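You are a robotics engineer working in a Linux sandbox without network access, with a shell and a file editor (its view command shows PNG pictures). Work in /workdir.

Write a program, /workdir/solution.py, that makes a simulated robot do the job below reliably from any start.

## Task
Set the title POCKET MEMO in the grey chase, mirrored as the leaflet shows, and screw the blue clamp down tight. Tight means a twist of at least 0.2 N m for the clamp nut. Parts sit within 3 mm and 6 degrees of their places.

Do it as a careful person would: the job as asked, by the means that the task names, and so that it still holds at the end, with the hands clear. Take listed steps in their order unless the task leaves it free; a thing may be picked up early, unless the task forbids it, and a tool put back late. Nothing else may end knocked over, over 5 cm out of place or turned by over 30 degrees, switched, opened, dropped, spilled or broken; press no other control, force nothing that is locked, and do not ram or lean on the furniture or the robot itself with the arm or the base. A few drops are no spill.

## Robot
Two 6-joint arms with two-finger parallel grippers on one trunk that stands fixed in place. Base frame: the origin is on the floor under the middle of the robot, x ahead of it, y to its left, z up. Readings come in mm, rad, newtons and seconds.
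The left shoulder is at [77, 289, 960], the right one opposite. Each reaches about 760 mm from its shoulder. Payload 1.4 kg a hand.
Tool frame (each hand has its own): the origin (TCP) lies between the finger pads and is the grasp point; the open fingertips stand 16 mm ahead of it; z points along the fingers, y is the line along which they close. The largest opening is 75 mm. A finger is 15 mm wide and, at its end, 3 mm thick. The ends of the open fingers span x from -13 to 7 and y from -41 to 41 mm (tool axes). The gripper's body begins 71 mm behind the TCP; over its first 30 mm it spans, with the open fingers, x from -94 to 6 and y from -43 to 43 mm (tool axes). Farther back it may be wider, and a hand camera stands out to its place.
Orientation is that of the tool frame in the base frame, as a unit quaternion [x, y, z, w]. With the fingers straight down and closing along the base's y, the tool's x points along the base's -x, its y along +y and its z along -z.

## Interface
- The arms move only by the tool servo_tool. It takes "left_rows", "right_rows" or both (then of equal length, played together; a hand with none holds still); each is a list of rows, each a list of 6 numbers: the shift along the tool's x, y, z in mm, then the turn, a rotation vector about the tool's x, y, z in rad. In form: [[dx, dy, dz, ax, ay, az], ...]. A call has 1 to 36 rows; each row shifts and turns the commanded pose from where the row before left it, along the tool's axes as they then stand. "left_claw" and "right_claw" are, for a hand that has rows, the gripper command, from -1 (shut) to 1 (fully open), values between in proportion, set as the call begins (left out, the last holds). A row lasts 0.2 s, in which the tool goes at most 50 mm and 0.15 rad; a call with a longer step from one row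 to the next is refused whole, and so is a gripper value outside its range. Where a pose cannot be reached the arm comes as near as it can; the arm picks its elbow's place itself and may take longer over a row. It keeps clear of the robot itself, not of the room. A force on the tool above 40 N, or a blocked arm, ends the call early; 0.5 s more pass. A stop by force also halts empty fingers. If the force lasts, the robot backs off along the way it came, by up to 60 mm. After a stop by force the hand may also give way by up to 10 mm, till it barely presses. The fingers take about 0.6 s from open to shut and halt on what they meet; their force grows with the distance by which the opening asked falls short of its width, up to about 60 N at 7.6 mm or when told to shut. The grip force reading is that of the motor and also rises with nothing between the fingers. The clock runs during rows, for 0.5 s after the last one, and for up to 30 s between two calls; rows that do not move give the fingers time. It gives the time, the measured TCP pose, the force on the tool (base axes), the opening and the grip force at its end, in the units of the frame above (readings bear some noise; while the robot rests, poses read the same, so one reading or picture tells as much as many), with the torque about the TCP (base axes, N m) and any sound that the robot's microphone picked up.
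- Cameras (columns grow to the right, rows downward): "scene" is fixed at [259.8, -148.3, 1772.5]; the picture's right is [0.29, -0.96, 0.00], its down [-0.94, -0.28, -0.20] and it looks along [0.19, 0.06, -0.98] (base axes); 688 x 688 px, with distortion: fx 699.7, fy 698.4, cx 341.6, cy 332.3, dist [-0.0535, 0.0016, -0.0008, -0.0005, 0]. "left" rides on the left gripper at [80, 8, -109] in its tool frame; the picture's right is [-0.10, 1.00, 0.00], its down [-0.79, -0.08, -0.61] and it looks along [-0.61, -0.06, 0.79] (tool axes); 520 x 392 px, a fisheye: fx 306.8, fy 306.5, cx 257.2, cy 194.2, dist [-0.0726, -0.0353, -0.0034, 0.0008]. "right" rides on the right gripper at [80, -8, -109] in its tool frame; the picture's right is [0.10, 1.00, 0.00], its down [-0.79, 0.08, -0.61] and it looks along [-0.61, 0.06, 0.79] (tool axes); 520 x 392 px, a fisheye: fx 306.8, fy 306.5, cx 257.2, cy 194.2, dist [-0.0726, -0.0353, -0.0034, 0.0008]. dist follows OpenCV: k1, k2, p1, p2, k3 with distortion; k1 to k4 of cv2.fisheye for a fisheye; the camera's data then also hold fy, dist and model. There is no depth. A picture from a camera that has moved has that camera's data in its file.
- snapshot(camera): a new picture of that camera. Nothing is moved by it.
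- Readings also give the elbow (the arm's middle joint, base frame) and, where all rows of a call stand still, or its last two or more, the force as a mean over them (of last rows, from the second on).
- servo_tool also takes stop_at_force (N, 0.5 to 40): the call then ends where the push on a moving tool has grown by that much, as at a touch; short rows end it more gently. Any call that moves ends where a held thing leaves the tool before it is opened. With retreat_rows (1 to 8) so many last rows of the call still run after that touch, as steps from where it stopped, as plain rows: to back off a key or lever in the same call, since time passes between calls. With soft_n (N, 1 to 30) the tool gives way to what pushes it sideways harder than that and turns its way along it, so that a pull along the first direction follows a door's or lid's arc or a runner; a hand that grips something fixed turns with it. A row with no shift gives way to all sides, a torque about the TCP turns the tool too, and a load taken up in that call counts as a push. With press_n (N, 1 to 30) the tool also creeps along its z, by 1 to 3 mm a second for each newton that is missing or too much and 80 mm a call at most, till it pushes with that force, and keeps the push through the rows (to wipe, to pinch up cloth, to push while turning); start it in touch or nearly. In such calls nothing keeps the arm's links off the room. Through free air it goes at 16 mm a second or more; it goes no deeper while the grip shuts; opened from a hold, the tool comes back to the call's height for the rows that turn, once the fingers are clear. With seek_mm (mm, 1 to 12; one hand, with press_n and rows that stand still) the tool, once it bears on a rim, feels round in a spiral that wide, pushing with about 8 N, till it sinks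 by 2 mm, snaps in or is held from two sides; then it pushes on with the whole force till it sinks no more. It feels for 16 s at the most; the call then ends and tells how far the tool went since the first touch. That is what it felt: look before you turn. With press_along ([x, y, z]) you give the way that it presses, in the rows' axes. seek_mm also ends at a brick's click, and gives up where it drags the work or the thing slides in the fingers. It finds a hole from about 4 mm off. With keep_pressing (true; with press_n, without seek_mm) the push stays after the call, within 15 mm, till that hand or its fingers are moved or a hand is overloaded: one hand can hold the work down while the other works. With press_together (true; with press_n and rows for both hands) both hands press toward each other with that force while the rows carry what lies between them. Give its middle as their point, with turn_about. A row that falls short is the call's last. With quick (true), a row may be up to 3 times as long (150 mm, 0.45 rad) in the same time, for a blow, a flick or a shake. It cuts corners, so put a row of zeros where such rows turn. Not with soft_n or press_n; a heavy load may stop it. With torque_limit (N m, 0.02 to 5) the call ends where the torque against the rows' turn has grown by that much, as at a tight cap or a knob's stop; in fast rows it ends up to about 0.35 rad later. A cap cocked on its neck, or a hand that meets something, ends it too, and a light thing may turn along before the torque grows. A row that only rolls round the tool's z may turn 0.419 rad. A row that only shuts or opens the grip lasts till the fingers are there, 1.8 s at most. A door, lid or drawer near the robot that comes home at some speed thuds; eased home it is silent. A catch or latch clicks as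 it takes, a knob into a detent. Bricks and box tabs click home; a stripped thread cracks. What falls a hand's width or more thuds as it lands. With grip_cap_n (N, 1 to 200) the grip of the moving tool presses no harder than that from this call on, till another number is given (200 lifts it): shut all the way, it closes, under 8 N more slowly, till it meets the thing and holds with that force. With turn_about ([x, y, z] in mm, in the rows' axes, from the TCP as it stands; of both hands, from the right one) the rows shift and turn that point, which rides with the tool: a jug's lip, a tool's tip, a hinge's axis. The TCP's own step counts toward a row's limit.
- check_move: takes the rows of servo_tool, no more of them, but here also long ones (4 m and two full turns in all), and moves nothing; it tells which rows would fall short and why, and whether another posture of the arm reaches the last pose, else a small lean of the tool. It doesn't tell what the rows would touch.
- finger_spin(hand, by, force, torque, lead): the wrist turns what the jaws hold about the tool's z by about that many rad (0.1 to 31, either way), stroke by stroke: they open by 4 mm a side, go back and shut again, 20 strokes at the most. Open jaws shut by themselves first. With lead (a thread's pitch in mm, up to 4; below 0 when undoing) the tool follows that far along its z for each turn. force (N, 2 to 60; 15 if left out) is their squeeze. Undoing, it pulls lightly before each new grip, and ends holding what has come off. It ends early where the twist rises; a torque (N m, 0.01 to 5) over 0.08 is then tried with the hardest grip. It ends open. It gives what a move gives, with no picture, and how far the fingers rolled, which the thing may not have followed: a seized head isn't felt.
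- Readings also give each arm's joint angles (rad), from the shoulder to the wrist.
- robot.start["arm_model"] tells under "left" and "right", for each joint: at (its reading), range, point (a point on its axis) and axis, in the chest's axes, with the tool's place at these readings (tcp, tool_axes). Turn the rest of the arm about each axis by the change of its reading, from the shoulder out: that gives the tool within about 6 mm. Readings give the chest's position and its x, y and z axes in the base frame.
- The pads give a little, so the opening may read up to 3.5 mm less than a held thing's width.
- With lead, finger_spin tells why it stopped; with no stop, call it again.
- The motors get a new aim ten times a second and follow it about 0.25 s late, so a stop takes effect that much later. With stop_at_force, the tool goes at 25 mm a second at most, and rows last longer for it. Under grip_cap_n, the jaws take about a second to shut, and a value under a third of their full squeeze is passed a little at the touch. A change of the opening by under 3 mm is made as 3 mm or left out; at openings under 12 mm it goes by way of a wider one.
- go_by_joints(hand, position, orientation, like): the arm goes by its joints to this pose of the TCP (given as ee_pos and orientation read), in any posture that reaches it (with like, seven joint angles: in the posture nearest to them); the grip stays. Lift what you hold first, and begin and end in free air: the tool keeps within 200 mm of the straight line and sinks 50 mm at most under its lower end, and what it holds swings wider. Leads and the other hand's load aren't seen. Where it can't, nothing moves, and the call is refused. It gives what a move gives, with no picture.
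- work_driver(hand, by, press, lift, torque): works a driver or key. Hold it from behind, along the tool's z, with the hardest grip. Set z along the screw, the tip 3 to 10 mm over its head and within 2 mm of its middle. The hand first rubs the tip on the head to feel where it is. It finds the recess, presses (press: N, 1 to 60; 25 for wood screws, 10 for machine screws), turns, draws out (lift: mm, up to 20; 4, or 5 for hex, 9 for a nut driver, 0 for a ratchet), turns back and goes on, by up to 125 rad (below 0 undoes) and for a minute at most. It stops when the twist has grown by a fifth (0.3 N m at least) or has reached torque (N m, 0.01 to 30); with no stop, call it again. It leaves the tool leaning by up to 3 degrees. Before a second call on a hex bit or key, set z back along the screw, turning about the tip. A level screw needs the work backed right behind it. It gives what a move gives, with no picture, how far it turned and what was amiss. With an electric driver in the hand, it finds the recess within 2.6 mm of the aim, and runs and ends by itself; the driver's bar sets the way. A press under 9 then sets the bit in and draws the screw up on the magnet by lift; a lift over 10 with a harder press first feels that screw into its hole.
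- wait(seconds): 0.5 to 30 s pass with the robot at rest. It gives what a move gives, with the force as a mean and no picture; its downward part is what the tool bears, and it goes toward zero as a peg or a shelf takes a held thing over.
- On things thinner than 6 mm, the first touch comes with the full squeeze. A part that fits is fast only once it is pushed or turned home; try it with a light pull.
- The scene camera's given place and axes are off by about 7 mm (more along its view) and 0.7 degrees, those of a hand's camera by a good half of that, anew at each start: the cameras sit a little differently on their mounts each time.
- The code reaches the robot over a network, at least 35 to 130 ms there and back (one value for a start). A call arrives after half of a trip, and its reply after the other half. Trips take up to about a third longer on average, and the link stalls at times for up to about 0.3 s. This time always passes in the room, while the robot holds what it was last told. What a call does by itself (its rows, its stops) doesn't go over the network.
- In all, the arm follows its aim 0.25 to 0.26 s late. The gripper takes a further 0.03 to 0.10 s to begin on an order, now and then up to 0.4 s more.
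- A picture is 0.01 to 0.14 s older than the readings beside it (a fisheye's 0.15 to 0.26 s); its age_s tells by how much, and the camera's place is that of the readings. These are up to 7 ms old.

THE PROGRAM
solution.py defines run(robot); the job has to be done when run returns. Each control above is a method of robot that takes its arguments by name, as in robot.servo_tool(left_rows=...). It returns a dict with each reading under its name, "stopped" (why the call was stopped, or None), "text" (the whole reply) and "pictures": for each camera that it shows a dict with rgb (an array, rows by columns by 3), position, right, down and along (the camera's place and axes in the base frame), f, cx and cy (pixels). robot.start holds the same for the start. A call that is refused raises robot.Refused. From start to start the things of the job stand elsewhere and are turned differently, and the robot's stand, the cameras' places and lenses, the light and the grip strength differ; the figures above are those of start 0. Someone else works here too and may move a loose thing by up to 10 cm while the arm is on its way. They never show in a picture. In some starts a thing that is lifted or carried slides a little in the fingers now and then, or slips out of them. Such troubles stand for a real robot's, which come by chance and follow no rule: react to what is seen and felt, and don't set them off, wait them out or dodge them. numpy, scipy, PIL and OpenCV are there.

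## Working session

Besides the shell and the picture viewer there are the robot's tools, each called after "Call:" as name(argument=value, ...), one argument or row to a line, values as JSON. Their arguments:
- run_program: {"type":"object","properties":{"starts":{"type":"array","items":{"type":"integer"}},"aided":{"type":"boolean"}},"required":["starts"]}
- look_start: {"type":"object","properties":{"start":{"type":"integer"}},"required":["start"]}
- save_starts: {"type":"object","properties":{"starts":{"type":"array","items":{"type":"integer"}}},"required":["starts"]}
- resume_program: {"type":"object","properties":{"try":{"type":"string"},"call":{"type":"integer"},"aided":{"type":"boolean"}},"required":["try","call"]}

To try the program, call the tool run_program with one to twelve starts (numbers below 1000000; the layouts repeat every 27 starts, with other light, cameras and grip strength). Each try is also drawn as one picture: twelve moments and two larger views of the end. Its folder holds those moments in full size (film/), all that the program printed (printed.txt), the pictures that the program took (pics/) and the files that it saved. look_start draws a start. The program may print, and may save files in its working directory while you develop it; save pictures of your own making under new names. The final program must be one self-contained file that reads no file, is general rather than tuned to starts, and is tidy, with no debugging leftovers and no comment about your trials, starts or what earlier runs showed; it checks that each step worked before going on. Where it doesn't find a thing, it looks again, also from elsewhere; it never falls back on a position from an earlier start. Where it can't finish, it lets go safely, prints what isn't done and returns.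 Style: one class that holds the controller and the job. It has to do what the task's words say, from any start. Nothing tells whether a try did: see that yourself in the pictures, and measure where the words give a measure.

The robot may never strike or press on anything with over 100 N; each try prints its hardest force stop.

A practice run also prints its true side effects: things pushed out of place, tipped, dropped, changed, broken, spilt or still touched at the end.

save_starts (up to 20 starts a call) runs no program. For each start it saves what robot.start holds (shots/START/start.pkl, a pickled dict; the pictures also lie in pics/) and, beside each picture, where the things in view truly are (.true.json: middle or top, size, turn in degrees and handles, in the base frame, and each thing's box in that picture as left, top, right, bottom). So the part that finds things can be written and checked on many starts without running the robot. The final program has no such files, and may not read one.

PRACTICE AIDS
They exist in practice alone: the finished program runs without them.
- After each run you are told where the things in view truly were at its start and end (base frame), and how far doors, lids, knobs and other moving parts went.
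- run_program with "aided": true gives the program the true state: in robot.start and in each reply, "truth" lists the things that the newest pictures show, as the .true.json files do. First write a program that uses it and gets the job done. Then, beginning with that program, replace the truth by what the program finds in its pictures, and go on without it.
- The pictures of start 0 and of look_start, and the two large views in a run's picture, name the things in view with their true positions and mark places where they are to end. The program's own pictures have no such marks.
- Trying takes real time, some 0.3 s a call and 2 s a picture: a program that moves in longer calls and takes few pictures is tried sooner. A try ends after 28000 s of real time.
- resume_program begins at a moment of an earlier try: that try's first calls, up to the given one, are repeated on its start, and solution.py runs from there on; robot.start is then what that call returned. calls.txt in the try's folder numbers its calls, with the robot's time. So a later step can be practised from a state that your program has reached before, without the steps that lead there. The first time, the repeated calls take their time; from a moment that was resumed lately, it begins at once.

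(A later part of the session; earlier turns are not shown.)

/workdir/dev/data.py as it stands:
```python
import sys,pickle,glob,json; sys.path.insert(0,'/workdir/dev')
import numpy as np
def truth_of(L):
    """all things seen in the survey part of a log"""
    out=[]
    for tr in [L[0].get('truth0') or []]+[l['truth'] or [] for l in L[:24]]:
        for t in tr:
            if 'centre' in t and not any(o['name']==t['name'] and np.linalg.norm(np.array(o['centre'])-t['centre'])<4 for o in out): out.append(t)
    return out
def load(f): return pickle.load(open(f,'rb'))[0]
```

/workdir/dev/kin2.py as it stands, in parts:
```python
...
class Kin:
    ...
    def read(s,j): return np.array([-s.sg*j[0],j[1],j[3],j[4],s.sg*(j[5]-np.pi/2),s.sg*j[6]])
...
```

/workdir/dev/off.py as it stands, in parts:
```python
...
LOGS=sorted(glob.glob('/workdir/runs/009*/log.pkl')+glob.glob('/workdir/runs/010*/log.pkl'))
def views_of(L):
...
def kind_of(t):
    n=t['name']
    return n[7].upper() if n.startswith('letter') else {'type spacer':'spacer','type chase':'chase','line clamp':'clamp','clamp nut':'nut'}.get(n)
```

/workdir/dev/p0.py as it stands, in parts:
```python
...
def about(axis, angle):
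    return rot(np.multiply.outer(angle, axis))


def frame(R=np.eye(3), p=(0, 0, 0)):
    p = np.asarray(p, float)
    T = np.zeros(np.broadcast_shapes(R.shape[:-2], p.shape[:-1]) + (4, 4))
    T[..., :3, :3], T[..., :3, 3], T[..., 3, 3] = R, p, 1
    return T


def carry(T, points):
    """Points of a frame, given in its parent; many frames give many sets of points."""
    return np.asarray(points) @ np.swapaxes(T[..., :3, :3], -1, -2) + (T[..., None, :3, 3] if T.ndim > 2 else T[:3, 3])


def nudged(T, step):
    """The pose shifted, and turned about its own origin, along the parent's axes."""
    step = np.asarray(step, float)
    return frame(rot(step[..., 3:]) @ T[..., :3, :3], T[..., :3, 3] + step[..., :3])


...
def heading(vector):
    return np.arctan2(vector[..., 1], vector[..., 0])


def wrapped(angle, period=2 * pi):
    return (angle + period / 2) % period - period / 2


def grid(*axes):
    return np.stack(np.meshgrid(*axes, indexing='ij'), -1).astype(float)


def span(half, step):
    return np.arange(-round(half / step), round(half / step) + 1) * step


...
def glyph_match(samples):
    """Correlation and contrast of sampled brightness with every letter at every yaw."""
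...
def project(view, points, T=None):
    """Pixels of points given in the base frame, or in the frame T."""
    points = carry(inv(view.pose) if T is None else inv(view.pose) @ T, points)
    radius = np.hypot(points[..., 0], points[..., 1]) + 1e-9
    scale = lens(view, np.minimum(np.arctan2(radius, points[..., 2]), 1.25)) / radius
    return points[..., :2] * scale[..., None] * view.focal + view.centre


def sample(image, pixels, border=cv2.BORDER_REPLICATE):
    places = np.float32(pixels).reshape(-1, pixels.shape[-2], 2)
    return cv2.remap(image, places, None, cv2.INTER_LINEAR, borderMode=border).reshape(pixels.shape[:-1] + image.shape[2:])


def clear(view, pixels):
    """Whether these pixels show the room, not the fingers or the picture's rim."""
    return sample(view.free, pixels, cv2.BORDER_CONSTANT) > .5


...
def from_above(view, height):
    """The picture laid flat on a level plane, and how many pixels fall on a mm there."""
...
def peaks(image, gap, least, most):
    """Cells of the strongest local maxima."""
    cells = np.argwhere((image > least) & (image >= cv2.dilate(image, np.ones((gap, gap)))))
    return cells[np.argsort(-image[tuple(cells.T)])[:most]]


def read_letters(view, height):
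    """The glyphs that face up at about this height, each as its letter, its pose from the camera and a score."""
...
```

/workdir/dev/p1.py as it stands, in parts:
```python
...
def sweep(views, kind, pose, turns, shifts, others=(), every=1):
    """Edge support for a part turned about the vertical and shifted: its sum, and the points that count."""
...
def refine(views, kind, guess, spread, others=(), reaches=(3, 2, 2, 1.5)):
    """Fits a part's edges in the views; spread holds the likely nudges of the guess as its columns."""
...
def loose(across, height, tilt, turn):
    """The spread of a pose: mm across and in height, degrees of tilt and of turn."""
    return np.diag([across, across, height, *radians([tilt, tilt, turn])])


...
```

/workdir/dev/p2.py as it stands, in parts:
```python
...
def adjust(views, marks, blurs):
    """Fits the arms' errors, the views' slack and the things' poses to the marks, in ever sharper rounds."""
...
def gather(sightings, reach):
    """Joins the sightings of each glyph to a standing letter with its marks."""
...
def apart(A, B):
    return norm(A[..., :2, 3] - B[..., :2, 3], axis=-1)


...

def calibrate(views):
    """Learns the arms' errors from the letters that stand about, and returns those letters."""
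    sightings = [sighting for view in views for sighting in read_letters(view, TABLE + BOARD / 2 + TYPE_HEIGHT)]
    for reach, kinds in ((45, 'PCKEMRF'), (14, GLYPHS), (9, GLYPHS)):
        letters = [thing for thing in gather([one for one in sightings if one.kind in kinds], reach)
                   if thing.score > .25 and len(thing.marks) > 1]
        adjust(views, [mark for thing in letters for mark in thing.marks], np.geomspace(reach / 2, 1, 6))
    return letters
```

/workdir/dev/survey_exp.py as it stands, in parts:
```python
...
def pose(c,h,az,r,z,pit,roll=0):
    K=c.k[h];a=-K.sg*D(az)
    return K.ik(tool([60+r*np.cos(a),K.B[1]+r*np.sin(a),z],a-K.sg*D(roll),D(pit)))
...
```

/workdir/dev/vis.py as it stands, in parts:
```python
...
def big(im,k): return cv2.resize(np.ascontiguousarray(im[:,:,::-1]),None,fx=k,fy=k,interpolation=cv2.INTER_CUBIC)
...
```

View /workdir/v/a.png

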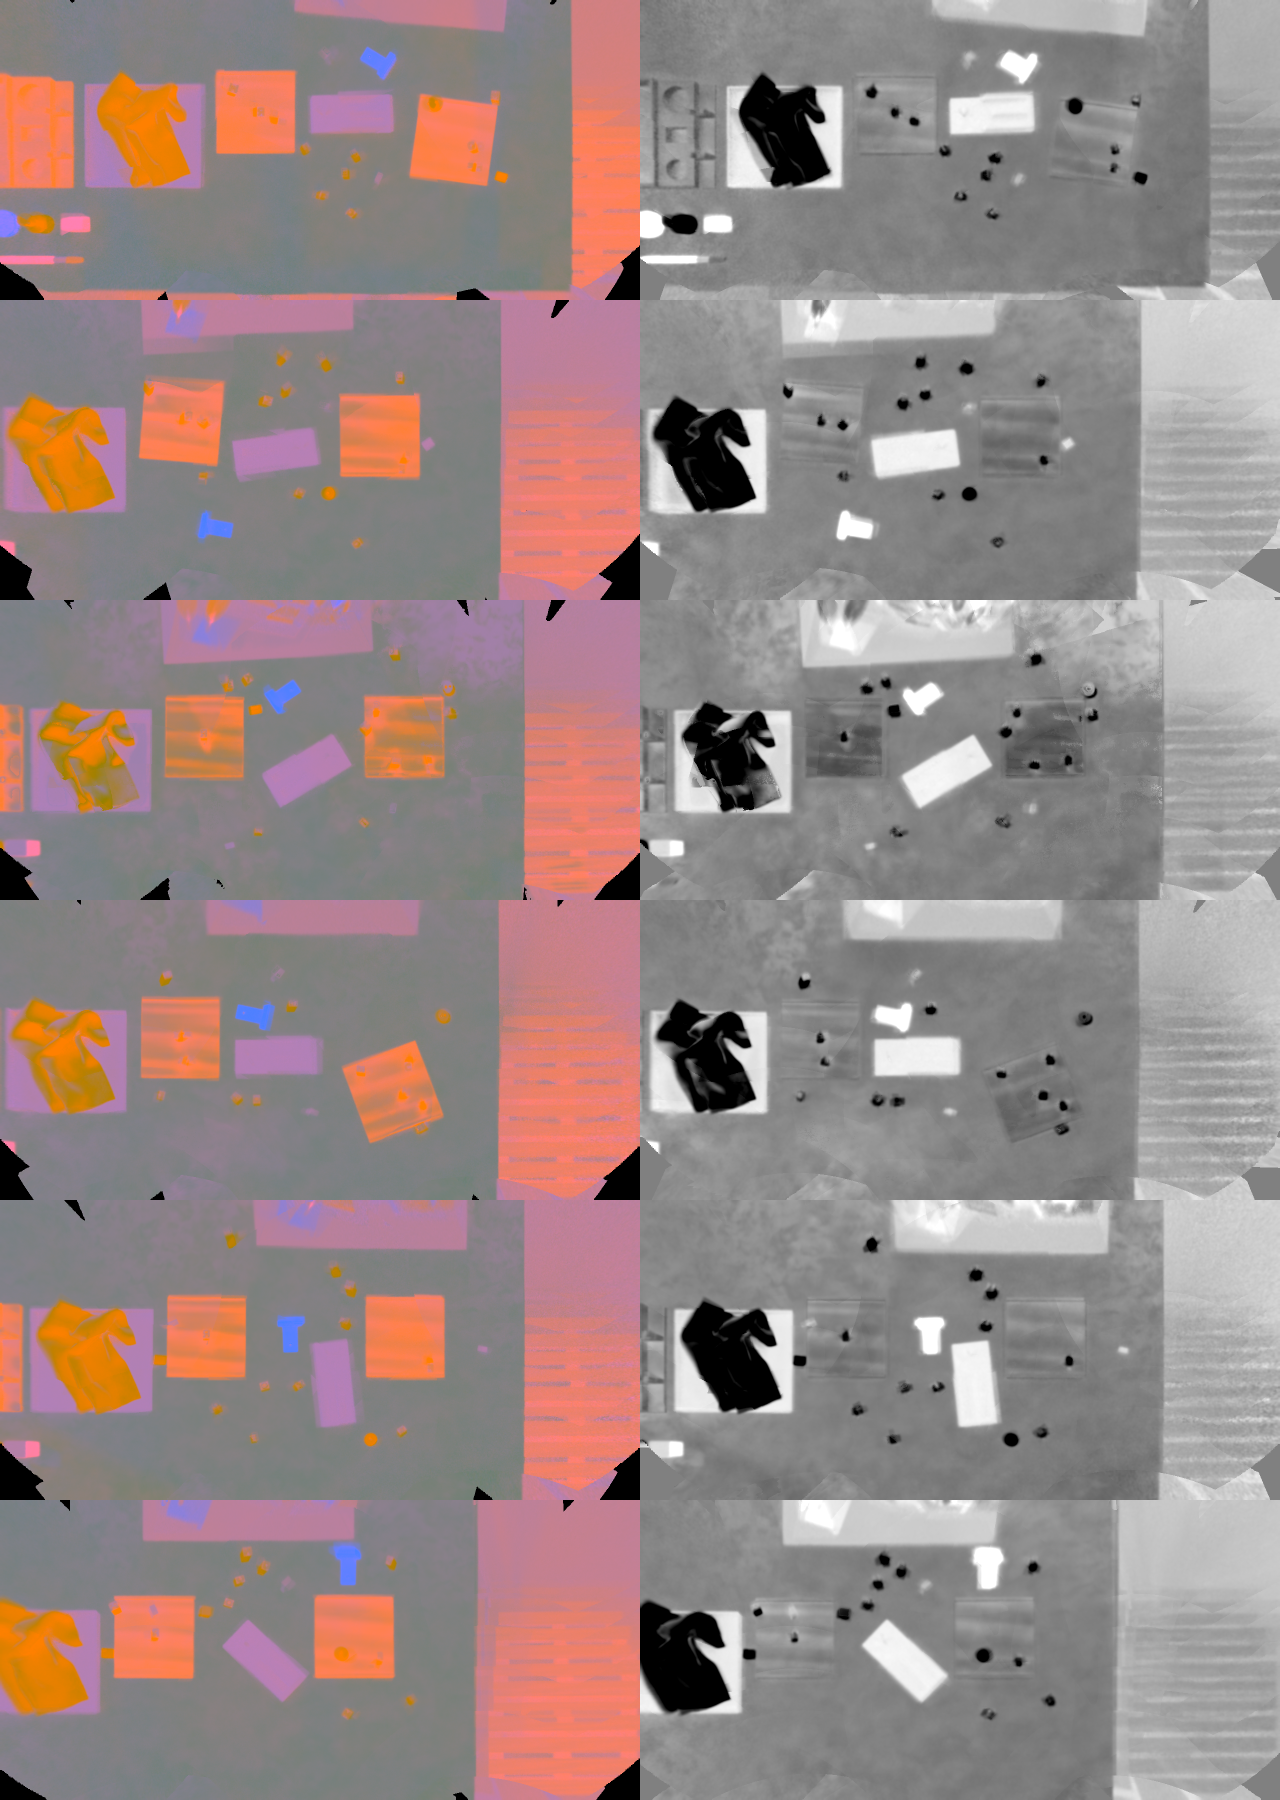

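```bash
cd /workdir/dev; cat > a.py <<'E'
from off import *
c=json.load(open('/workdir/start0/pics/000_scene.json'));R=np.array([c['right'],c['down'],c['along']]).T;P=np.array(c['position'])
def ray(u,v):
    m=cv2.undistortPoints(np.array([[[u,v]]],float),np.array([[c['f'],0,c['cx']],[0,c['fy'],c['cy']],[0,0,1]]),np.array(c['dist']))[0,0];return R@np.r_[m,1]
a,b=[P+r*(740-P[2])/r[2] for r in (ray(305,148),ray(557,226))];d=(b-a)/norm(b-a);r=ray(648,66);t=P+r*((b-P)@d)/(r@d);print(a,b,t,t-b)
f=LOGS[2];V=views_of(load(f)[:24]);S=[s for v in V for s in read_letters(v,767)]
for reach,kinds in ((45,'PCKEMRF'),(14,GLYPHS),(9,GLYPHS)):
    G=gather([s for s in S if s.kind in kinds],reach);print([(t.kind,t.pose[:2,3].round().tolist(),round(float(t.score),2),''.join(m.view.arm.hand[0] for m in t.marks)) for t in G if t.pose[1,3]>100])
    G=[t for t in G if t.score>.25 and len(t.marks)>1];adjust(V,[m for t in G for m in t.marks],np.geomspace(reach/2,1,6));print(V[0].arm.errors/ERRORS)
print([(v.arm.hand,v.q.round(2),v.read[:3,3].round()) for v in V if v.arm.hand=='left'][:3])
E
python3 a.py
```

```text
[728.24  52.35 740.  ] [ 716.04 -363.37  740.  ] [ 824.53 -366.56 1021.15] [108.49  -3.18 281.15]
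[('M', [560.0, 131.0], 1.06, 'lllrlll'), ('P', [632.0, 102.0], 0.74, 'llrl'), ('E', [565.0, 334.0], 0.24, 'll'), ('K', [505.0, 232.0], 0.12, 'll'), ('R', [519.0, 274.0], 0.05, 'l'), ('P', [532.0, 413.0], 0.04, 'l')]
[ 0.29 -0.62 -0.31 -2.19 -0.74  0.09  0.82 -0.05 -0.51  0.14  0.67 -0.36 -0.78]
[('T', [420.0, 233.0], 1.38, 'llllll'), ('M', [564.0, 115.0], 1.06, 'lllrlll'), ('E', [585.0, 344.0], 0.24, 'll'), ('T', [536.0, 389.0], 0.23, 'lll'), ('K', [519.0, 234.0], 0.12, 'll'), ('R', [528.0, 275.0], 0.05, 'l'), ('P', [541.0, 416.0], 0.04, 'l')]
[ 0.18 -0.61 -0.4  -2.25 -0.74  0.18  0.84  0.09 -0.6   0.19  0.9  -0.31 -0.7 ]
[('T', [419.0, 232.0], 1.38, 'llllll'), ('M', [564.0, 114.0], 1.06, 'lllrlll'), ('E', [587.0, 346.0], 0.24, 'll'), ('T', [536.0, 389.0], 0.23, 'lll'), ('K', [520.0, 235.0], 0.12, 'll'), ('R', [529.0, 274.0], 0.05, 'l'), ('P', [540.0, 416.0], 0.04, 'l')]
[ 0.15 -0.68 -0.46 -2.24 -0.76  0.18  0.86  0.09 -0.59  0.25  1.01 -0.53 -0.58]
[('left', array([0.14, 1.08, 0.62, 0.98, 0.01, 0.01]), array([506., 368., 938.])), ('left', array([0.14, 1.04, 0.77, 1.07, 0.01, 0.01]), array([470., 363., 937.])), ('left', array([0.14, 0.89, 1.07, 1.12, 0.01, 0.01]), array([414., 356., 950.]))]
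```

```bash
cd /workdir/dev; python3 - <<'E'
s=open('p2.py').read()
i=s.index('def calibrate')
s=s[:i]+'''def calibrate(views):
    """Learns the arms' errors from the letters that stand about, and returns those letters."""
    for reach, kinds in ((45, 'PCKEMRF'), (20, GLYPHS), (9, GLYPHS)):
        sightings = [one for view in views for one in read_letters(view, TABLE + BOARD / 2 + TYPE_HEIGHT)]
        letters = [thing for thing in gather([one for one in sightings if one.kind in kinds], reach)
                   if thing.score > (.5 if thing.kind == 'T' else .2) and len(thing.marks) > 1]
        adjust(views, [mark for thing in letters for mark in thing.marks], np.geomspace(reach / 2, 1, 6))
    return letters
'''
open('p2.py','w').write(s)
E
cat > a.py <<'E'
from off import *
f=LOGS[2];L=load(f);V=views_of(L[:24]);T=calibrate(V)
print([(t.kind,t.pose[:3,3].round().tolist(),round(float(t.score),2)) for t in T]);ims=[]
for v,l in zip(V,L):
    if v.arm.hand=='left':
        print((v.slack/SLACK).round(1),l['last']['stopped'],l['last']['left_wrist_force'],(l['qc']['left']-v.q).round(3))
        p,d=from_above(v,744);ims.append((p*(d>.3)[...,None])[200:,600:1100][::-1,::-1,::-1])
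cv2.imwrite('../v/a.png',cv2.resize(np.vstack([np.hstack(ims[i:i+4]) for i in (0,4,8)]),None,fx=.6,fy=.6,interpolation=cv2.INTER_AREA))
E
python3 a.py
```

```text
[('T', [418.0, 232.0, 752.0], 1.34), ('E', [582.0, 69.0, 754.0], 1.3), ('M', [636.0, -14.0, 754.0], 1.28), ('O', [381.0, 43.0, 753.0], 1.21), ('M', [565.0, 112.0, 753.0], 1.04), ('P', [647.0, 77.0, 753.0], 1.02), ('C', [610.0, -163.0, 753.0], 0.94), ('O', [285.0, -77.0, 753.0], 0.72), ('E', [585.0, 344.0, 758.0], 0.58), ('K', [519.0, 234.0, 760.0], 0.34), ('F', [448.0, -170.0, 761.0], 0.32)]
[0. 0. 0. 0. 0. 0.] None [-1.0, -1.5, 0.5] [ 0.    0.03 -0.   -0.01 -0.01 -0.01]
[-0.  -0.3 -0.2 -0.3 -0.   0. ] None [2.5, -0.1, 1.3] [ 0.    0.01 -0.05  0.04 -0.01 -0.01]
[-0.2  1.1  1.   1.7  0.1 -0.3] None [0.1, -0.8, -0.5] [ 0.   -0.02 -0.03  0.01 -0.01 -0.01]
[-0.3 -0.4 -0.3 -0.3 -0.4  0.2] None [2.4, -1.0, -0.6] [ 0.01 -0.04  0.03  0.   -0.   -0.01]
[0. 0. 0. 0. 0. 0.] None [2.0, -0.1, 0.2] [ 0.01 -0.01  0.   -0.01 -0.   -0.01]
[ 0.3 -0.3 -0.4 -0.7  0.1  0.1] None [-1.3, -0.1, -0.1] [-0.    0.02 -0.02 -0.01 -0.    0.01]
[ 0.4 -0.2 -0.   0.1  0.2  0.2] None [1.1, -1.1, 0.9] [-0.   -0.02  0.01  0.01  0.   -0.01]
[-0.4 -0.1 -0.2 -0.4 -0.4 -0. ] None [-2.0, 1.8, 0.6] [ 0.01  0.03 -0.03  0.02  0.01 -0.01]
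[ 0.2  0.   0.2  0.4  0.4 -0.3] None [-3.3, 1.7, 0.1] [ 0.    0.04 -0.05  0.01  0.01 -0.01]
[-0.  -0.5 -0.3 -0.5 -0.   0. ] None [-0.7, 0.5, 1.2] [ 0.    0.04 -0.04  0.02  0.01 -0.01]
[0.2 0.4 0.4 0.9 0.  0.3] None [-0.8, 0.2, 0.3] [-0.    0.02  0.01 -0.02  0.01 -0.01]
[ 0.   0.  -0.3 -0.8  0.  -0.1] None [1.7, -0.5, -0.8] [ 0.01 -0.02 -0.    0.01  0.   -0.01]
```

View /workdir/v/a.png

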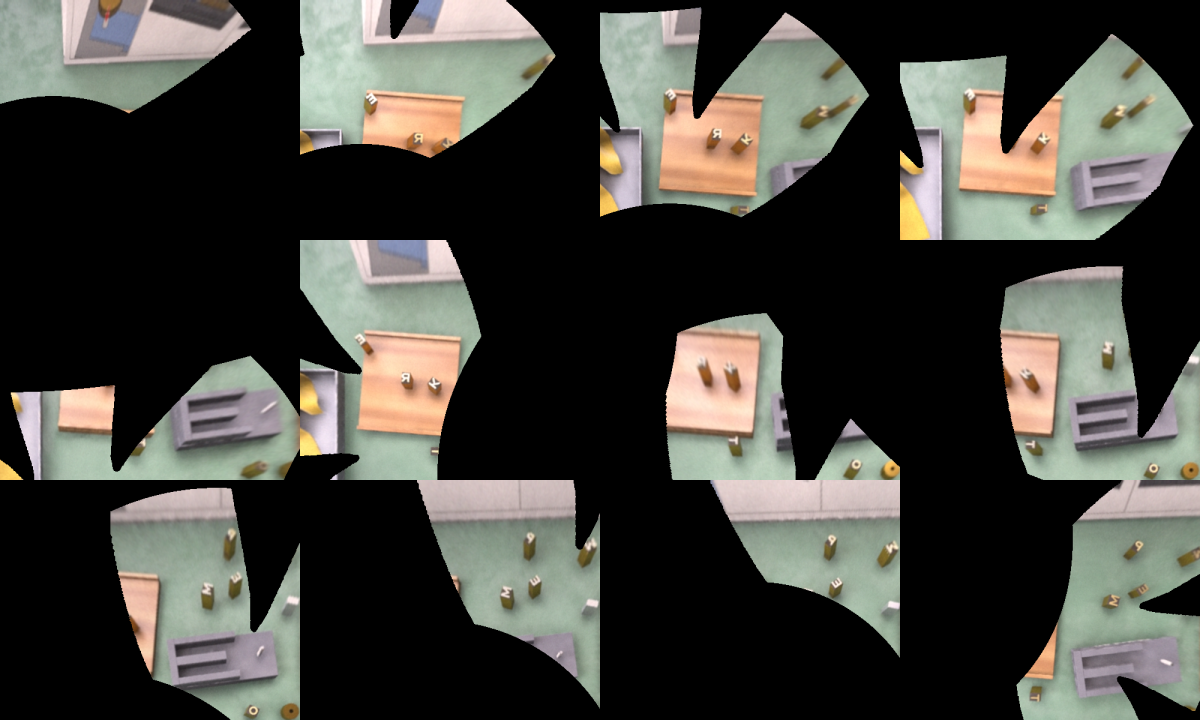

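```bash
cd /workdir/dev; cat > a.py <<'E'
from off import *
ALL={}
for s in range(27):
    out=[]
    for f in glob.glob(f'/workdir/shots/{s}/pics/*.true.json')+glob.glob(f'/workdir/shots/{s+27}/pics/*.true.json'):
        J=json.load(open(f));J=J if isinstance(J,list) else J.get('things',J)
        for t in J:
            if 'centre' in t and not any(o['name']==t['name'] and norm(np.array(o['centre'])-t['centre'])<6 for o in out): out.append(t)
    for f in LOGS:
        if int(f[-11:-8])%27==s:
            for t in truth_of(load(f)):
                if not any(o['name']==t['name'] and norm(np.array(o['centre'])-t['centre'])<6 for o in out): out.append(t)
    ALL[s]=out;P=[t for t in out if kind_of(t)];c=[t for t in P if kind_of(t)=='chase'][0]
    g=np.array(c['centre'][:2])+8*np.array([np.cos(radians(c['yaw'])),np.sin(radians(c['yaw']))])
    print(s,len(P),'chase',c['centre'][:2],c['yaw'],'r %d'%min(norm(g-SHOULDER[h][:2]) for h in SIDE),' '.join('%s:t%d,z%d-%d'%(kind_of(t),t['tilt'],t['foot_top_z'][0]-740,t['foot_top_z'][1]-740) for t in P if t['tilt']>1 or t['foot_top_z'][0] not in(740,748)),'| far',max((int(min(norm(t['centre'][:2]-SHOULDER[h][:2]) for h in SIDE)),kind_of(t)) for t in P))
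pickle.dump(ALL,open('layouts.pkl','wb'))
E
python3 a.py
```

```text
0 17 chase [541.0, -64.0] -88.0 r 532 C:t90,z0-13 nut:t3,z8-22 | far (657, 'spacer')
1 17 chase [465.0, 76.0] -90.0 r 466  | far (628, 'nut')
2 16 chase [391.0, 71.0] -93.0 r 406  | far (651, 'E')
3 17 chase [362.0, -129.0] 89.0 r 351 O:t90,z0-17 O:t90,z0-17 | far (636, 'E')
4 16 chase [472.0, 69.0] -74.0 r 478  | far (629, 'nut')
5 17 chase [462.0, 89.0] 98.0 r 449 spacer:t90,z0-9 | far (642, 'M')
6 16 chase [519.0, 87.0] -99.0 r 508  | far (661, 'M')
7 17 chase [535.0, -64.0] -5.0 r 537 T:t90,z0-17 | far (598, 'K')
8 16 chase [467.0, 33.0] -83.0 r 491  | far (627, 'M')
9 15 chase [435.0, -62.0] -1.0 r 450  | far (670, 'P')
10 17 chase [408.0, -54.0] 152.0 r 422 O:t90,z0-17 | far (602, 'K')
11 16 chase [457.0, -21.0] -96.0 r 480  | far (616, 'O')
12 17 chase [480.0, 91.0] -92.0 r 472 O:t90,z0-14 nut:t37,z-5-27 | far (572, 'clamp')
13 15 chase [515.0, 76.0] -90.0 r 510  | far (655, 'O')
14 16 chase [462.0, -72.0] -105.0 r 456  | far (602, 'O')
15 17 chase [465.0, -33.0] -93.0 r 480 T:t90,z0-17 | far (631, 'spacer')
16 16 chase [423.0, -14.0] -7.0 r 467  | far (657, 'O')
17 16 chase [427.0, 24.0] 121.0 r 451 O:t90,z0-14 | far (611, 'P')
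18 16 chase [468.0, -81.0] -94.0 r 458  | far (628, 'P')
19 16 chase [378.0, 57.0] 138.0 r 392  | far (644, 'T')
20 15 chase [488.0, -82.0] -7.0 r 486  | far (625, 'nut')
21 16 chase [465.0, 26.0] -90.0 r 493  | far (646, 'O')
22 17 chase [457.0, 86.0] -89.0 r 454 P:t90,z0-17 | far (597, 'spacer')
23 16 chase [343.0, 96.0] 178.0 r 342  | far (603, 'clamp')
24 17 chase [402.0, -28.0] -174.0 r 430 M:t90,z0-16 | far (635, 'T')
25 17 chase [449.0, 109.0] -134.0 r 430 E:t90,z0-12 T:t90,z0-12 | far (621, 'clamp')
26 17 chase [407.0, 28.0] 166.0 r 433 T:t90,z0-12 | far (614, 'C')
```

```bash
cd /workdir/dev; cat > p3.py <<'E'


# ---------------------------------------------------------------- mapping the table

WOOD, GREY, BLUE = np.array([[.39, -.14], [.17, .18], [-.13, .57]])    # hues as against the table's
BOARD_SIZE, RIM, LEAFLET_RISE = (158, 162), 12., 2.5


def hue(rgb):
    """Red and blue against green, whatever the brightness."""
    logs = np.log(np.float32(rgb) + 10)
    return logs[..., ::2] - logs[..., 1:2]


def table_hue(views):
    hues = []
    for view in views:
        picture, detail = (image[::6, ::6] for image in from_above(view, TABLE))
        hues.append(hue(picture)[(detail > .7) & (picture[..., 1] < 245)])
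    hues = np.concatenate(hues)
    return np.median(hues[hues[:, 0] <= np.median(hues[:, 0])], 0)


def overview(views):
    """The table from above: its hues, how much yellower or bluer than table and boards it is, and what was seen."""
    sums, weights = np.zeros((2,) + CELLS + (2,)), np.full((2,) + CELLS + (1,), 1e-9)
    for view in views:
        for i, (height, power) in enumerate(((4, 6), (12, 2))):
            picture, detail = from_above(view, TABLE + height)
            weight = detail[..., None] ** power * np.where(picture[..., 1:2] < 250, 1, .05)
            sums[i] += (hue(picture) - view.arm.green) * weight
            weights[i] += weight
    hues, raised = np.float32(sums / weights)
    return cv2.GaussianBlur(hues, (0, 0), 1), np.float32(raised @ (.34, .94)), weights[0, ..., 0] > .2 ** 6


def disc(radius):
    return cv2.getStructuringElement(cv2.MORPH_ELLIPSE, (2 * radius + 1,) * 2)


def footprint(pose, half):
    """Mask of the map's cells under a level rectangle."""
    corners = carry(pose, np.array([[1, 1, 0], [1, -1, 0], [-1, -1, 0], [-1, 1, 0]]) * (*half[:2], 0))[:, :2] - CORNER
    return cv2.fillConvexPoly(np.zeros(CELLS, np.uint8), np.int32(corners[:, ::-1] * 16), 1, shift=4) > 0


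def rectangles(mask, size, count, period=pi):
    """Where rectangles of this size best fill the mask and stand free of it."""
    small = cv2.resize(np.float32(mask), None, fx=.5, fy=.5, interpolation=cv2.INTER_AREA)
    yaws, scores = np.arange(0, period, radians(2)), []
    for yaw in yaws:
        beyond = (abs(grid(span(130, 2), span(130, 2)) @ about(Z, yaw)[:2, :2]) - np.divide(size, 2)).max(-1)
        inner, ring = np.clip(.5 - beyond / 2, 0, 1), np.clip(np.minimum(beyond, 10 - beyond) / 2 + .5, 0, 1)
        scores.append(cv2.filter2D(small, -1, np.float32(inner / inner.sum() - ring / ring.sum())))
    best, yaw = np.max(scores, 0), yaws[np.argmax(scores, 0)]
    return [frame(about(Z, yaw[tuple(cell)]), [*(CORNER + 2 * cell + .5), TABLE]) for cell in peaks(best, 61, .5, count)]


def chart(hues, seen, parts):
    """What stays on the table: the level that things stand on, the height to clear, and where it is bare."""
    level, height, known = np.zeros(CELLS), np.zeros(CELLS), np.zeros(CELLS, bool)
    for board in rectangles(norm(hues - WOOD, axis=2) < norm(hues, axis=2) * .8, BOARD_SIZE, 2, pi / 2):
        level[footprint(board, np.divide(BOARD_SIZE, 2))] = BOARD
        height[footprint(board, np.divide(BOARD_SIZE, 2) + 1)] = RIM
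        height[footprint(board, np.divide(BOARD_SIZE, 2) - 9)] = BOARD
        known |= footprint(board, np.divide(BOARD_SIZE, 2) + 4)
    for part in parts:
        known |= footprint(part.pose, SHAPES[part.kind].high + 10)
    green = (norm(hues, axis=2) < .17) & seen
    table = np.zeros(CELLS, np.uint8)
    cv2.fillConvexPoly(table, cv2.convexHull(cv2.findNonZero(cv2.morphologyEx(np.uint8(green), cv2.MORPH_OPEN, disc(20)))), 1)
    foreign = cv2.morphologyEx(np.uint8(~green & ~known & seen), cv2.MORPH_OPEN, np.ones((25, 25))) & table
    depth = cv2.distanceTransform(foreign, cv2.DIST_L2, 5)
    height = np.maximum(height, foreign * np.clip(depth * 2, 19, 50))
    count, labels, boxes, _ = cv2.connectedComponentsWithStats(foreign)
    for label in range(1, count):
        if boxes[label, cv2.CC_STAT_TOP] > CELLS[0] * .7 and boxes[label, cv2.CC_STAT_WIDTH] > 250:
            behind = np.maximum.accumulate(labels == label, 0)
            height[behind] = np.cumsum(behind, 0)[behind] * LEAFLET_RISE
    bare = cv2.morphologyEx(np.uint8(green | known), cv2.MORPH_CLOSE, disc(22)) & table & (height == 0)
    return Record(level=level, height=height, bare=bare > 0, open=cv2.dilate(table & ~foreign, disc(4)) > 0)


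def lookup(image, points):
    """A map's values under points, the last row standing for all that lies beyond."""
    cells = np.clip(np.rint(points[..., :2] - CORNER), 0, np.subtract(CELLS, 1)).astype(int)
    return image[cells[..., 0], cells[..., 1]]


# ---------------------------------------------------------------- finding the parts

RESTS = rot(pi / 2 * np.array([0 * X, X, Y]))    # a block upright, on its front, on its side
ROLLS = about(Z, pi / 2 * np.arange(4))


def in_sight(views, point, count):
    """The nearest views that show the point and what is round it."""
    near = point + 9 * np.vstack([np.eye(3), -np.eye(3)])
    showing = [view for view in views if clear(view, project(view, near)).all()]
    return sorted(showing, key=lambda view: norm(view.pose[:3, 3] - point))[:count]


def search(views, kind, pose, reach, turn, others=(), heights=(0,)):
    """Finds a part that stands within reach of this pose and is turned by up to turn."""
    model = SHAPES[kind]
    size = norm(model.high[:2])
    turns = span(turn, min(radians(10), 2.4 / size))
    shifts = grid(span(reach, 1.2), span(reach, 1.2), heights).reshape(-1, 3)
    support, count = sweep(views, kind, pose, turns, shifts, others, 1 + len(model.points) // 200)
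    turn, shift = np.unravel_index((support / np.sqrt(count + 20)).argmax(), support.shape)
    return refine(views, kind, nudged(pose, np.r_[shifts[shift], 0, 0, turns[turn]]), loose(2, 1, .7, 4), others)


def search_ground(views, kind, R, place, ground, reach, turn, others=()):
    """The same for a part that rests in this attitude on the table or on a board."""
    levels = np.unique(lookup(ground.level, place + grid(span(10, 10), span(10, 10))))
    pose = frame(R, [*place, TABLE + abs(R[2]) @ SHAPES[kind].high])
    return search(in_sight(views, pose[:3, 3] + Z * levels[0], 5), kind, pose, reach, turn, others, levels)


def read_face(views, pose):
    """Scores for each letter and quarter turn on the top end of a block at this pose."""
    scores, total = np.zeros((len(GLYPHS), 4)), .3
    offsets = grid(span(1.4, .7), span(1.4, .7), [TYPE_HEIGHT / 2]).reshape(-1, 1, 3)
    for view in views:
        eye = carry(inv(pose), view.pose[:3, 3])
        detail = view.focal[0] * (eye[2] - TYPE_HEIGHT / 2) / (eye @ eye)
        pixels = project(view, BANK.points + offsets, pose)
        if detail > .35 and clear(view, pixels).mean() > .9:
            match, _ = glyph_match(np.float32(sample(view.rgb, pixels)[..., 0]))
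            scores += detail ** 2 * ndimage.maximum_filter1d(match.max(0), 3, mode='wrap')[:, ::len(BANK.yaws) // 4]
            total += detail ** 2
    return scores / total


def name_block(views, fit, others=()):
    """Tells a block's letter from its ends and fits it again as that letter."""
    ends = fit.pose @ frame(about(X, np.array([0, pi])))
    scores = np.array([read_face(views, end) for end in ends])
    end, letter, roll = np.unravel_index(scores.argmax(), scores.shape)
    if scores.max() < .45:
        return fit
    letter = list(GLYPHS)[letter]
    fits = [refine(views, letter, ends[end] @ frame(ROLLS[roll]), loose(2, 2, .7, 4), others)
            for roll in ((0, 1) if letter == 'O' else (roll,))]
    return max(fits, key=lambda fit: fit.score)


def find_chase(views, hues):
    fits = [search(in_sight(views, place[:3, 3], 4), 'chase', place @ frame(R, RAIL * Z), 5, radians(3))
            for place in rectangles(norm(hues - GREY, axis=2) < .12, CHASE[0, 1, :2] * 2, 2) for R in ROLLS[::2]]
    return max(fits, key=lambda fit: fit.score, default=None)


def find_clamp(views, hues, ground):
    blue = cv2.blur(np.float32(norm(hues - BLUE, axis=2) < .25), (41, 41))
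    fits = [search_ground(views, 'clamp', np.eye(3), CORNER + cell, ground, 16, pi) for cell in peaks(blue, 81, .3, 3)]
    return max(fits, key=lambda fit: fit.score, default=None)


def find_pieces(views, odd, ground, known):
    """The blocks, spacers and the nut, wherever the colour tells of one."""
    spots = cv2.GaussianBlur(odd, (0, 0), 3.5) - cv2.GaussianBlur(odd, (0, 0), 9)
    spots *= ground.open & ~np.any([footprint(part.pose, SHAPES[part.kind].high + 3) for part in known], 0)
    found = []
    for cell in peaks(-spots, 13, .02, 24):
        place = CORNER + cell
        fits = [search_ground(views, 'block', R, place, ground, 7, pi / 2, known) for R in RESTS]
        fits = [name_block(in_sight(views, fit.pose[:3, 3], 5), fit, known) for fit in fits]
        found += fits + [search_ground(views, 'nut', np.eye(3), place, ground, 9, 0, known)]
    for cell in peaks(spots, 13, .01, 24):
        found += [search_ground(views, 'spacer', R, CORNER + cell, ground, 7, pi / 2, known) for R in RESTS]
    return found
E
cat > a.py <<'E'
from off import *
ims=[]
for f in LOGS:
    L=load(f);V=views_of(L[:24]);t0=time.time();T=calibrate(V);tr=[t for t in truth_of(L) if kind_of(t)]
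    for h in SIDE: vs=[v for v in V if v.arm.hand==h];vs[0].arm.green=table_hue(vs)
    hu,odd,seen=overview(V);t1=time.time();ch=find_chase(V,hu);g=chart(hu,seen,[ch]);cl=find_clamp(V,hu,g);g=chart(hu,seen,[ch,cl]);t2=time.time()
    F=find_pieces(V,odd,g,[ch,cl])+[ch,cl];t3=time.time();keep=[]
    for t in sorted(F,key=lambda t:-t.score):
        if t.score>.35 and all(apart(t.pose,k.pose)>12 for k in keep): keep.append(t)
    s='';lo=[]
    for t in keep:
        c=[u for u in tr if norm(np.array(u['centre'][:2])-t.pose[:2,3])<9]
        if not c: s+=' ?%s%.2f'%(t.kind,t.score);continue
        u=c[0];tr.remove(u);up=np.degrees(np.arccos(t.pose[2,2]));dy=wrapped(np.degrees(heading(t.pose[:3,0]))-u['yaw'],180 if t.kind in('O','spacer') else 360)
        if t.kind!=kind_of(u) or abs(up-u['tilt'])>10 or (u['tilt']<5 and t.kind!='nut' and abs(dy)>6) or (t.kind!='chase' and abs(t.pose[2,3]-u['centre'][2])>4): s+=' [%s t%d->%s t%d dy%d dz%.0f %.2f]'%(kind_of(u),u['tilt'],t.kind,up,dy,t.pose[2,3]-u['centre'][2],t.score)
        else: lo.append((round(float(t.score),2),t.kind))
    print(f[-11:-8],'%.0f %.0f %.0fs'%(t1-t0,t2-t1,t3-t2),sorted(lo)[:3],s,'MISS',[kind_of(u) for u in tr])
    ims.append(np.uint8(np.dstack([g.bare*150,np.clip(g.height*5,0,255),g.open*80])[::-1,::-1]))
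cv2.imwrite('../v/a.png',cv2.resize(np.vstack([np.hstack(ims[i:i+3]) for i in range(0,15,3)]),None,fx=.3,fy=.3,interpolation=cv2.INTER_AREA))
E
python3 a.py
```

```text
108 7 3 7s [(0.46, 'nut'), (0.47, 'chase'), (0.5, 'M')]  [C t90->block t90 dy53 dz-0 0.67] ?spacer0.48 ?spacer0.42 ?block0.40 ?spacer0.40 ?block0.37 ?spacer0.36 ?spacer0.35 ?block0.35 MISS ['spacer', 'spacer', 'clamp']
111 6 3 8s [(0.49, 'F'), (0.49, 'P'), (0.49, 'chase')]  [O t90->block t89 dy179 dz0 0.51] [O t90->block t89 dy1 dz1 0.47] ?spacer0.40 ?block0.40 ?nut0.40 ?spacer0.39 ?spacer0.39 ?block0.36 ?spacer0.36 MISS ['spacer', 'spacer', 'clamp']
113 6 4 8s [(0.38, 'spacer'), (0.45, 'chase'), (0.46, 'R')]  ?spacer0.59 ?spacer0.37 MISS ['spacer']
115 7 4 8s [(0.48, 'chase'), (0.52, 'spacer'), (0.56, 'R')]  [T t90->block t90 dy0 dz1 0.61] ?spacer0.42 ?spacer0.41 ?spacer0.40 ?clamp0.37 ?spacer0.35 MISS ['spacer', 'clamp']
118 6 3 7s [(0.42, 'chase'), (0.44, 'spacer'), (0.46, 'spacer')]  ?spacer0.43 ?block0.42 [O t90->block t90 dy0 dz1 0.39] ?spacer0.38 ?block0.37 ?block0.37 ?block0.36 MISS []
120 6 4 9s [(0.36, 'chase'), (0.45, 'spacer'), (0.52, 'R')]  [O t90->block t90 dy-154 dz1 0.60] ?spacer0.51 ?spacer0.47 ?spacer0.42 MISS ['nut']
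123 6 4 8s [(0.47, 'chase'), (0.48, 'spacer'), (0.49, 'nut')]  ?nut0.46 ?spacer0.44 ?spacer0.44 [T t90->block t90 dy0 dz3 0.43] ?spacer0.43 ?spacer0.41 ?spacer0.39 ?spacer0.36 ?block0.35 MISS ['spacer']
125 7 5 7s [(0.39, 'E'), (0.47, 'O'), (0.48, 'E')]  ?spacer0.48 ?block0.44 ?spacer0.42 [O t90->block t89 dy-123 dz1 0.39] ?spacer0.38 ?spacer0.37 ?R0.37 MISS ['chase', 'T', 'spacer', 'spacer', 'nut']
130 6 4 9s [(0.38, 'chase'), (0.47, 'E'), (0.48, 'R')]  ?spacer0.64 [P t90->block t90 dy0 dz1 0.45] MISS ['spacer', 'spacer']
132 6 4 9s [(0.43, 'chase'), (0.48, 'spacer'), (0.56, 'E')]  ?spacer0.52 ?spacer0.51 [M t90->block t90 dy-138 dz1 0.45] ?spacer0.44 ?spacer0.42 ?spacer0.37 MISS ['spacer']
133 6 4 9s [(0.41, 'chase'), (0.44, 'R'), (0.47, 'nut')]  [T t90->block t90 dy-98 dz1 0.65] [E t90->block t90 dy-141 dz0 0.35] MISS ['spacer', 'clamp']
134 6 4 8s [(0.46, 'nut'), (0.49, 'chase'), (0.5, 'M')]  [T t90->block t89 dy113 dz-1 0.58] ?spacer0.43 ?spacer0.41 ?spacer0.41 ?spacer0.40 ?block0.39 ?spacer0.38 ?spacer0.38 ?spacer0.38 ?spacer0.36 MISS ['spacer', 'spacer', 'clamp']
138 6 5 8s [(0.46, 'chase'), (0.46, 'spacer'), (0.51, 'spacer')]  ?spacer0.51 [O t90->block t89 dy179 dz0 0.51] ?spacer0.46 ?spacer0.45 [O t90->block t89 dy0 dz1 0.42] ?block0.42 ?block0.41 ?spacer0.39 ?spacer0.38 ?block0.36 MISS ['clamp']
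142 7 3 7s [(0.49, 'chase'), (0.58, 'K'), (0.58, 'spacer')]  [T t90->block t90 dy0 dz2 0.59] ?spacer0.46 ?spacer0.45 ?nut0.41 ?spacer0.41 ?block0.39 ?spacer0.38 ?spacer0.38 ?spacer0.38 ?clamp0.37 ?block0.37 ?block0.36 MISS ['spacer', 'clamp']
159 6 4 9s [(0.43, 'chase'), (0.49, 'nut'), (0.54, 'P')]  ?spacer0.63 [M t90->block t90 dy-169 dz2 0.50] ?spacer0.47 ?spacer0.45 ?spacer0.44 ?spacer0.39 ?spacer0.37 ?spacer0.35 MISS ['spacer']
```

View /workdir/v/a.png

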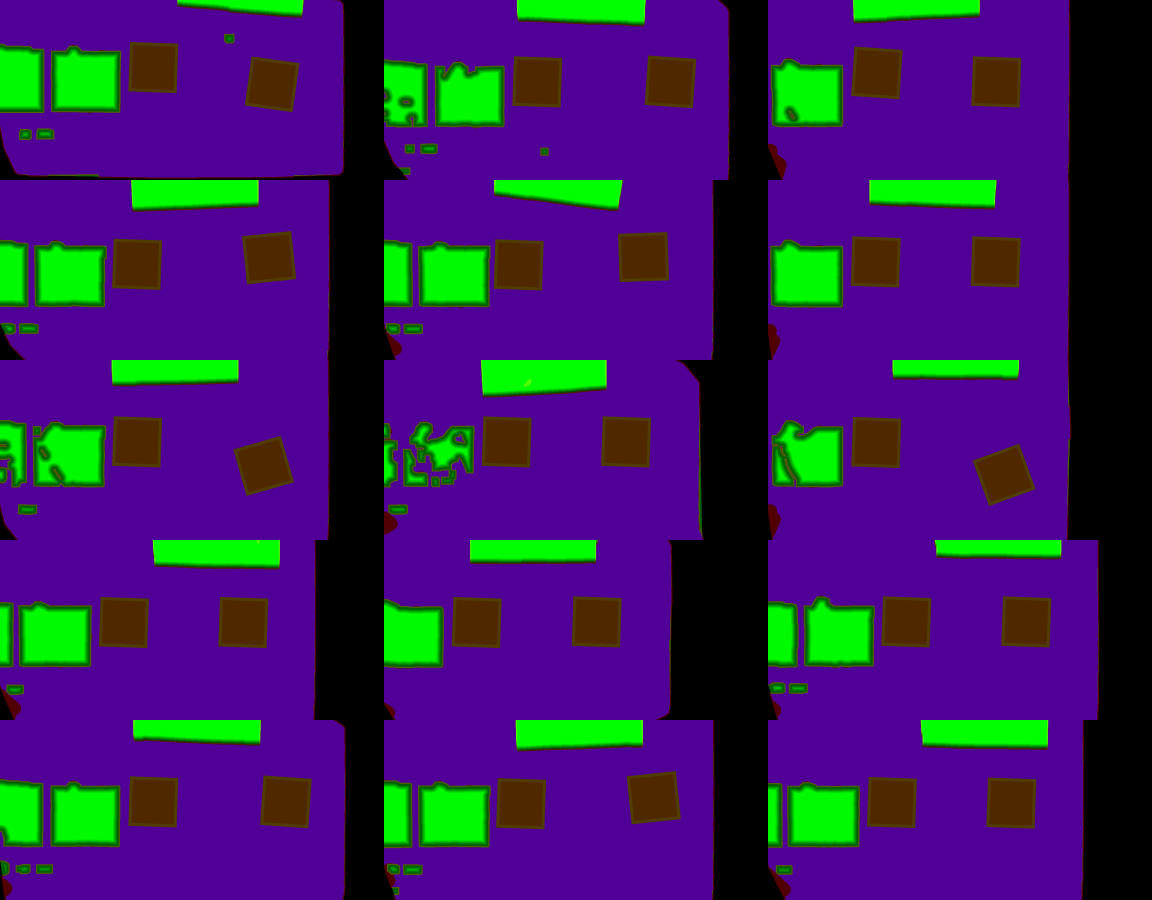

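```bash
cd /workdir/dev; cat > prep.py <<'E'
from off import *
for f in LOGS:
    L=load(f);V=views_of(L[:24]);T=calibrate(V);tr=[t for t in truth_of(L) if kind_of(t)]
    for h in SIDE: vs=[v for v in V if v.arm.hand==h];vs[0].arm.green=table_hue(vs)
    pickle.dump((V,T,tr,overview(V)),open(f.replace('log.pkl','ov.pkl'),'wb'))
E
python3 prep.py
cat > a.py <<'E'
from off import *
from vis import big,dots
rows=[]
for f in LOGS[:12]:
    V,T,tr,(hu,odd,seen)=pickle.load(open(f.replace('log.pkl','ov.pkl'),'rb'));row=[];s=''
    for t in tr:
        k=kind_of(t)
        if k not in('spacer','clamp','chase') : continue
        m=SHAPES[k];p=np.r_[t['centre'][:2],round((t['foot_top_z'][0]-740)/8)*8+740-m.low[2]];P=frame(about(Z,radians(t['yaw'])),p)
        vs=in_sight(V,p,5);fit=search(vs,k,P,4,.06);s+=' %s %d %.2f %s'%(k,len(vs),fit.score,(fit.pose[:3,3]-p).round())
        if k!='spacer': continue
        for v in (vs*5)[:4]:
            im=big(cv2.getRectSubPix(v.rgb,(52,52),tuple(map(float,project(v,p[None])[0]))),2);row.append(im)
        i,j=np.int32(p[:2]-CORNER);row.append(big(np.uint8(np.clip(np.dstack([odd[i-26:i+26,j-26:j+26]]*3)*700+128,0,255)),2))
    rows.append(np.hstack(row));print(f[-11:-8],s)
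cv2.imwrite('../v/a.png',np.vstack(rows))
E
python3 a.py
```

```text
108  chase 5 0.48 [-1. -1. -0.] spacer 5 0.47 [-2. -0. -1.] spacer 5 0.49 [-0.  0.  0.] clamp 5 0.53 [-2.  1. -1.]
111  chase 5 0.49 [-1. -1.  1.] spacer 5 0.46 [-0. -2. -0.] spacer 5 0.48 [-1. -1. -1.] clamp 5 0.46 [ 0. -1. -1.]
113  chase 5 0.48 [ 2. -1.  2.] spacer 5 0.42 [ 2. -1.  1.] spacer 5 0.24 [-1.  3. -0.] clamp 5 0.47 [ 1. -0. -0.]
115  chase 5 0.50 [-0.  1.  2.] spacer 5 0.53 [-1.  0.  1.] spacer 5 0.52 [-1.  1.  1.] clamp 5 0.66 [-0.  1.  1.]
118  chase 5 0.41 [1. 0. 2.] spacer 5 0.46 [ 0.  2. -0.] spacer 5 0.45 [ 1.  1. -0.] clamp 5 0.59 [-0.  1.  2.]
120  chase 5 0.39 [-0.  0.  3.] spacer 5 0.45 [ 0. -0.  1.] spacer 5 0.60 [-0. -0.  1.] clamp 5 0.58 [-1.  0.  2.]
123  chase 5 0.42 [1. 3. 2.] spacer 5 0.56 [-0.  2. -0.] spacer 5 0.49 [0. 3. 0.] clamp 5 0.59 [-0.  3.  1.]
125  chase 5 0.30 [-0.  3. -2.] spacer 5 0.27 [1. 2. 1.] spacer 5 0.49 [-0. -0. -1.] clamp 5 0.50 [-1.  2.  0.]
130  chase 5 0.34 [-2.  1.  2.] spacer 5 0.62 [-3. -0.  1.] spacer 5 0.33 [-1.  1. -0.] clamp 5 0.52 [-3.  0.  0.]
132  chase 5 0.43 [ 0. -1.  2.] spacer 5 0.50 [ 1. -3.  1.] spacer 5 0.48 [ 0. -0. -1.] clamp 5 0.58 [-0. -2.  1.]
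133  chase 5 0.44 [-2.  1.  3.] spacer 5 0.44 [-1.  1. -0.] spacer 5 0.56 [-2.  1.  0.] clamp 5 0.48 [-1.  2.  1.]
134  chase 5 0.45 [ 0. -3.  2.] spacer 5 0.57 [ 1. -4.  2.] spacer 3 0.59 [ 0. -3.  1.] clamp 5 0.63 [ 1. -3.  2.]
```

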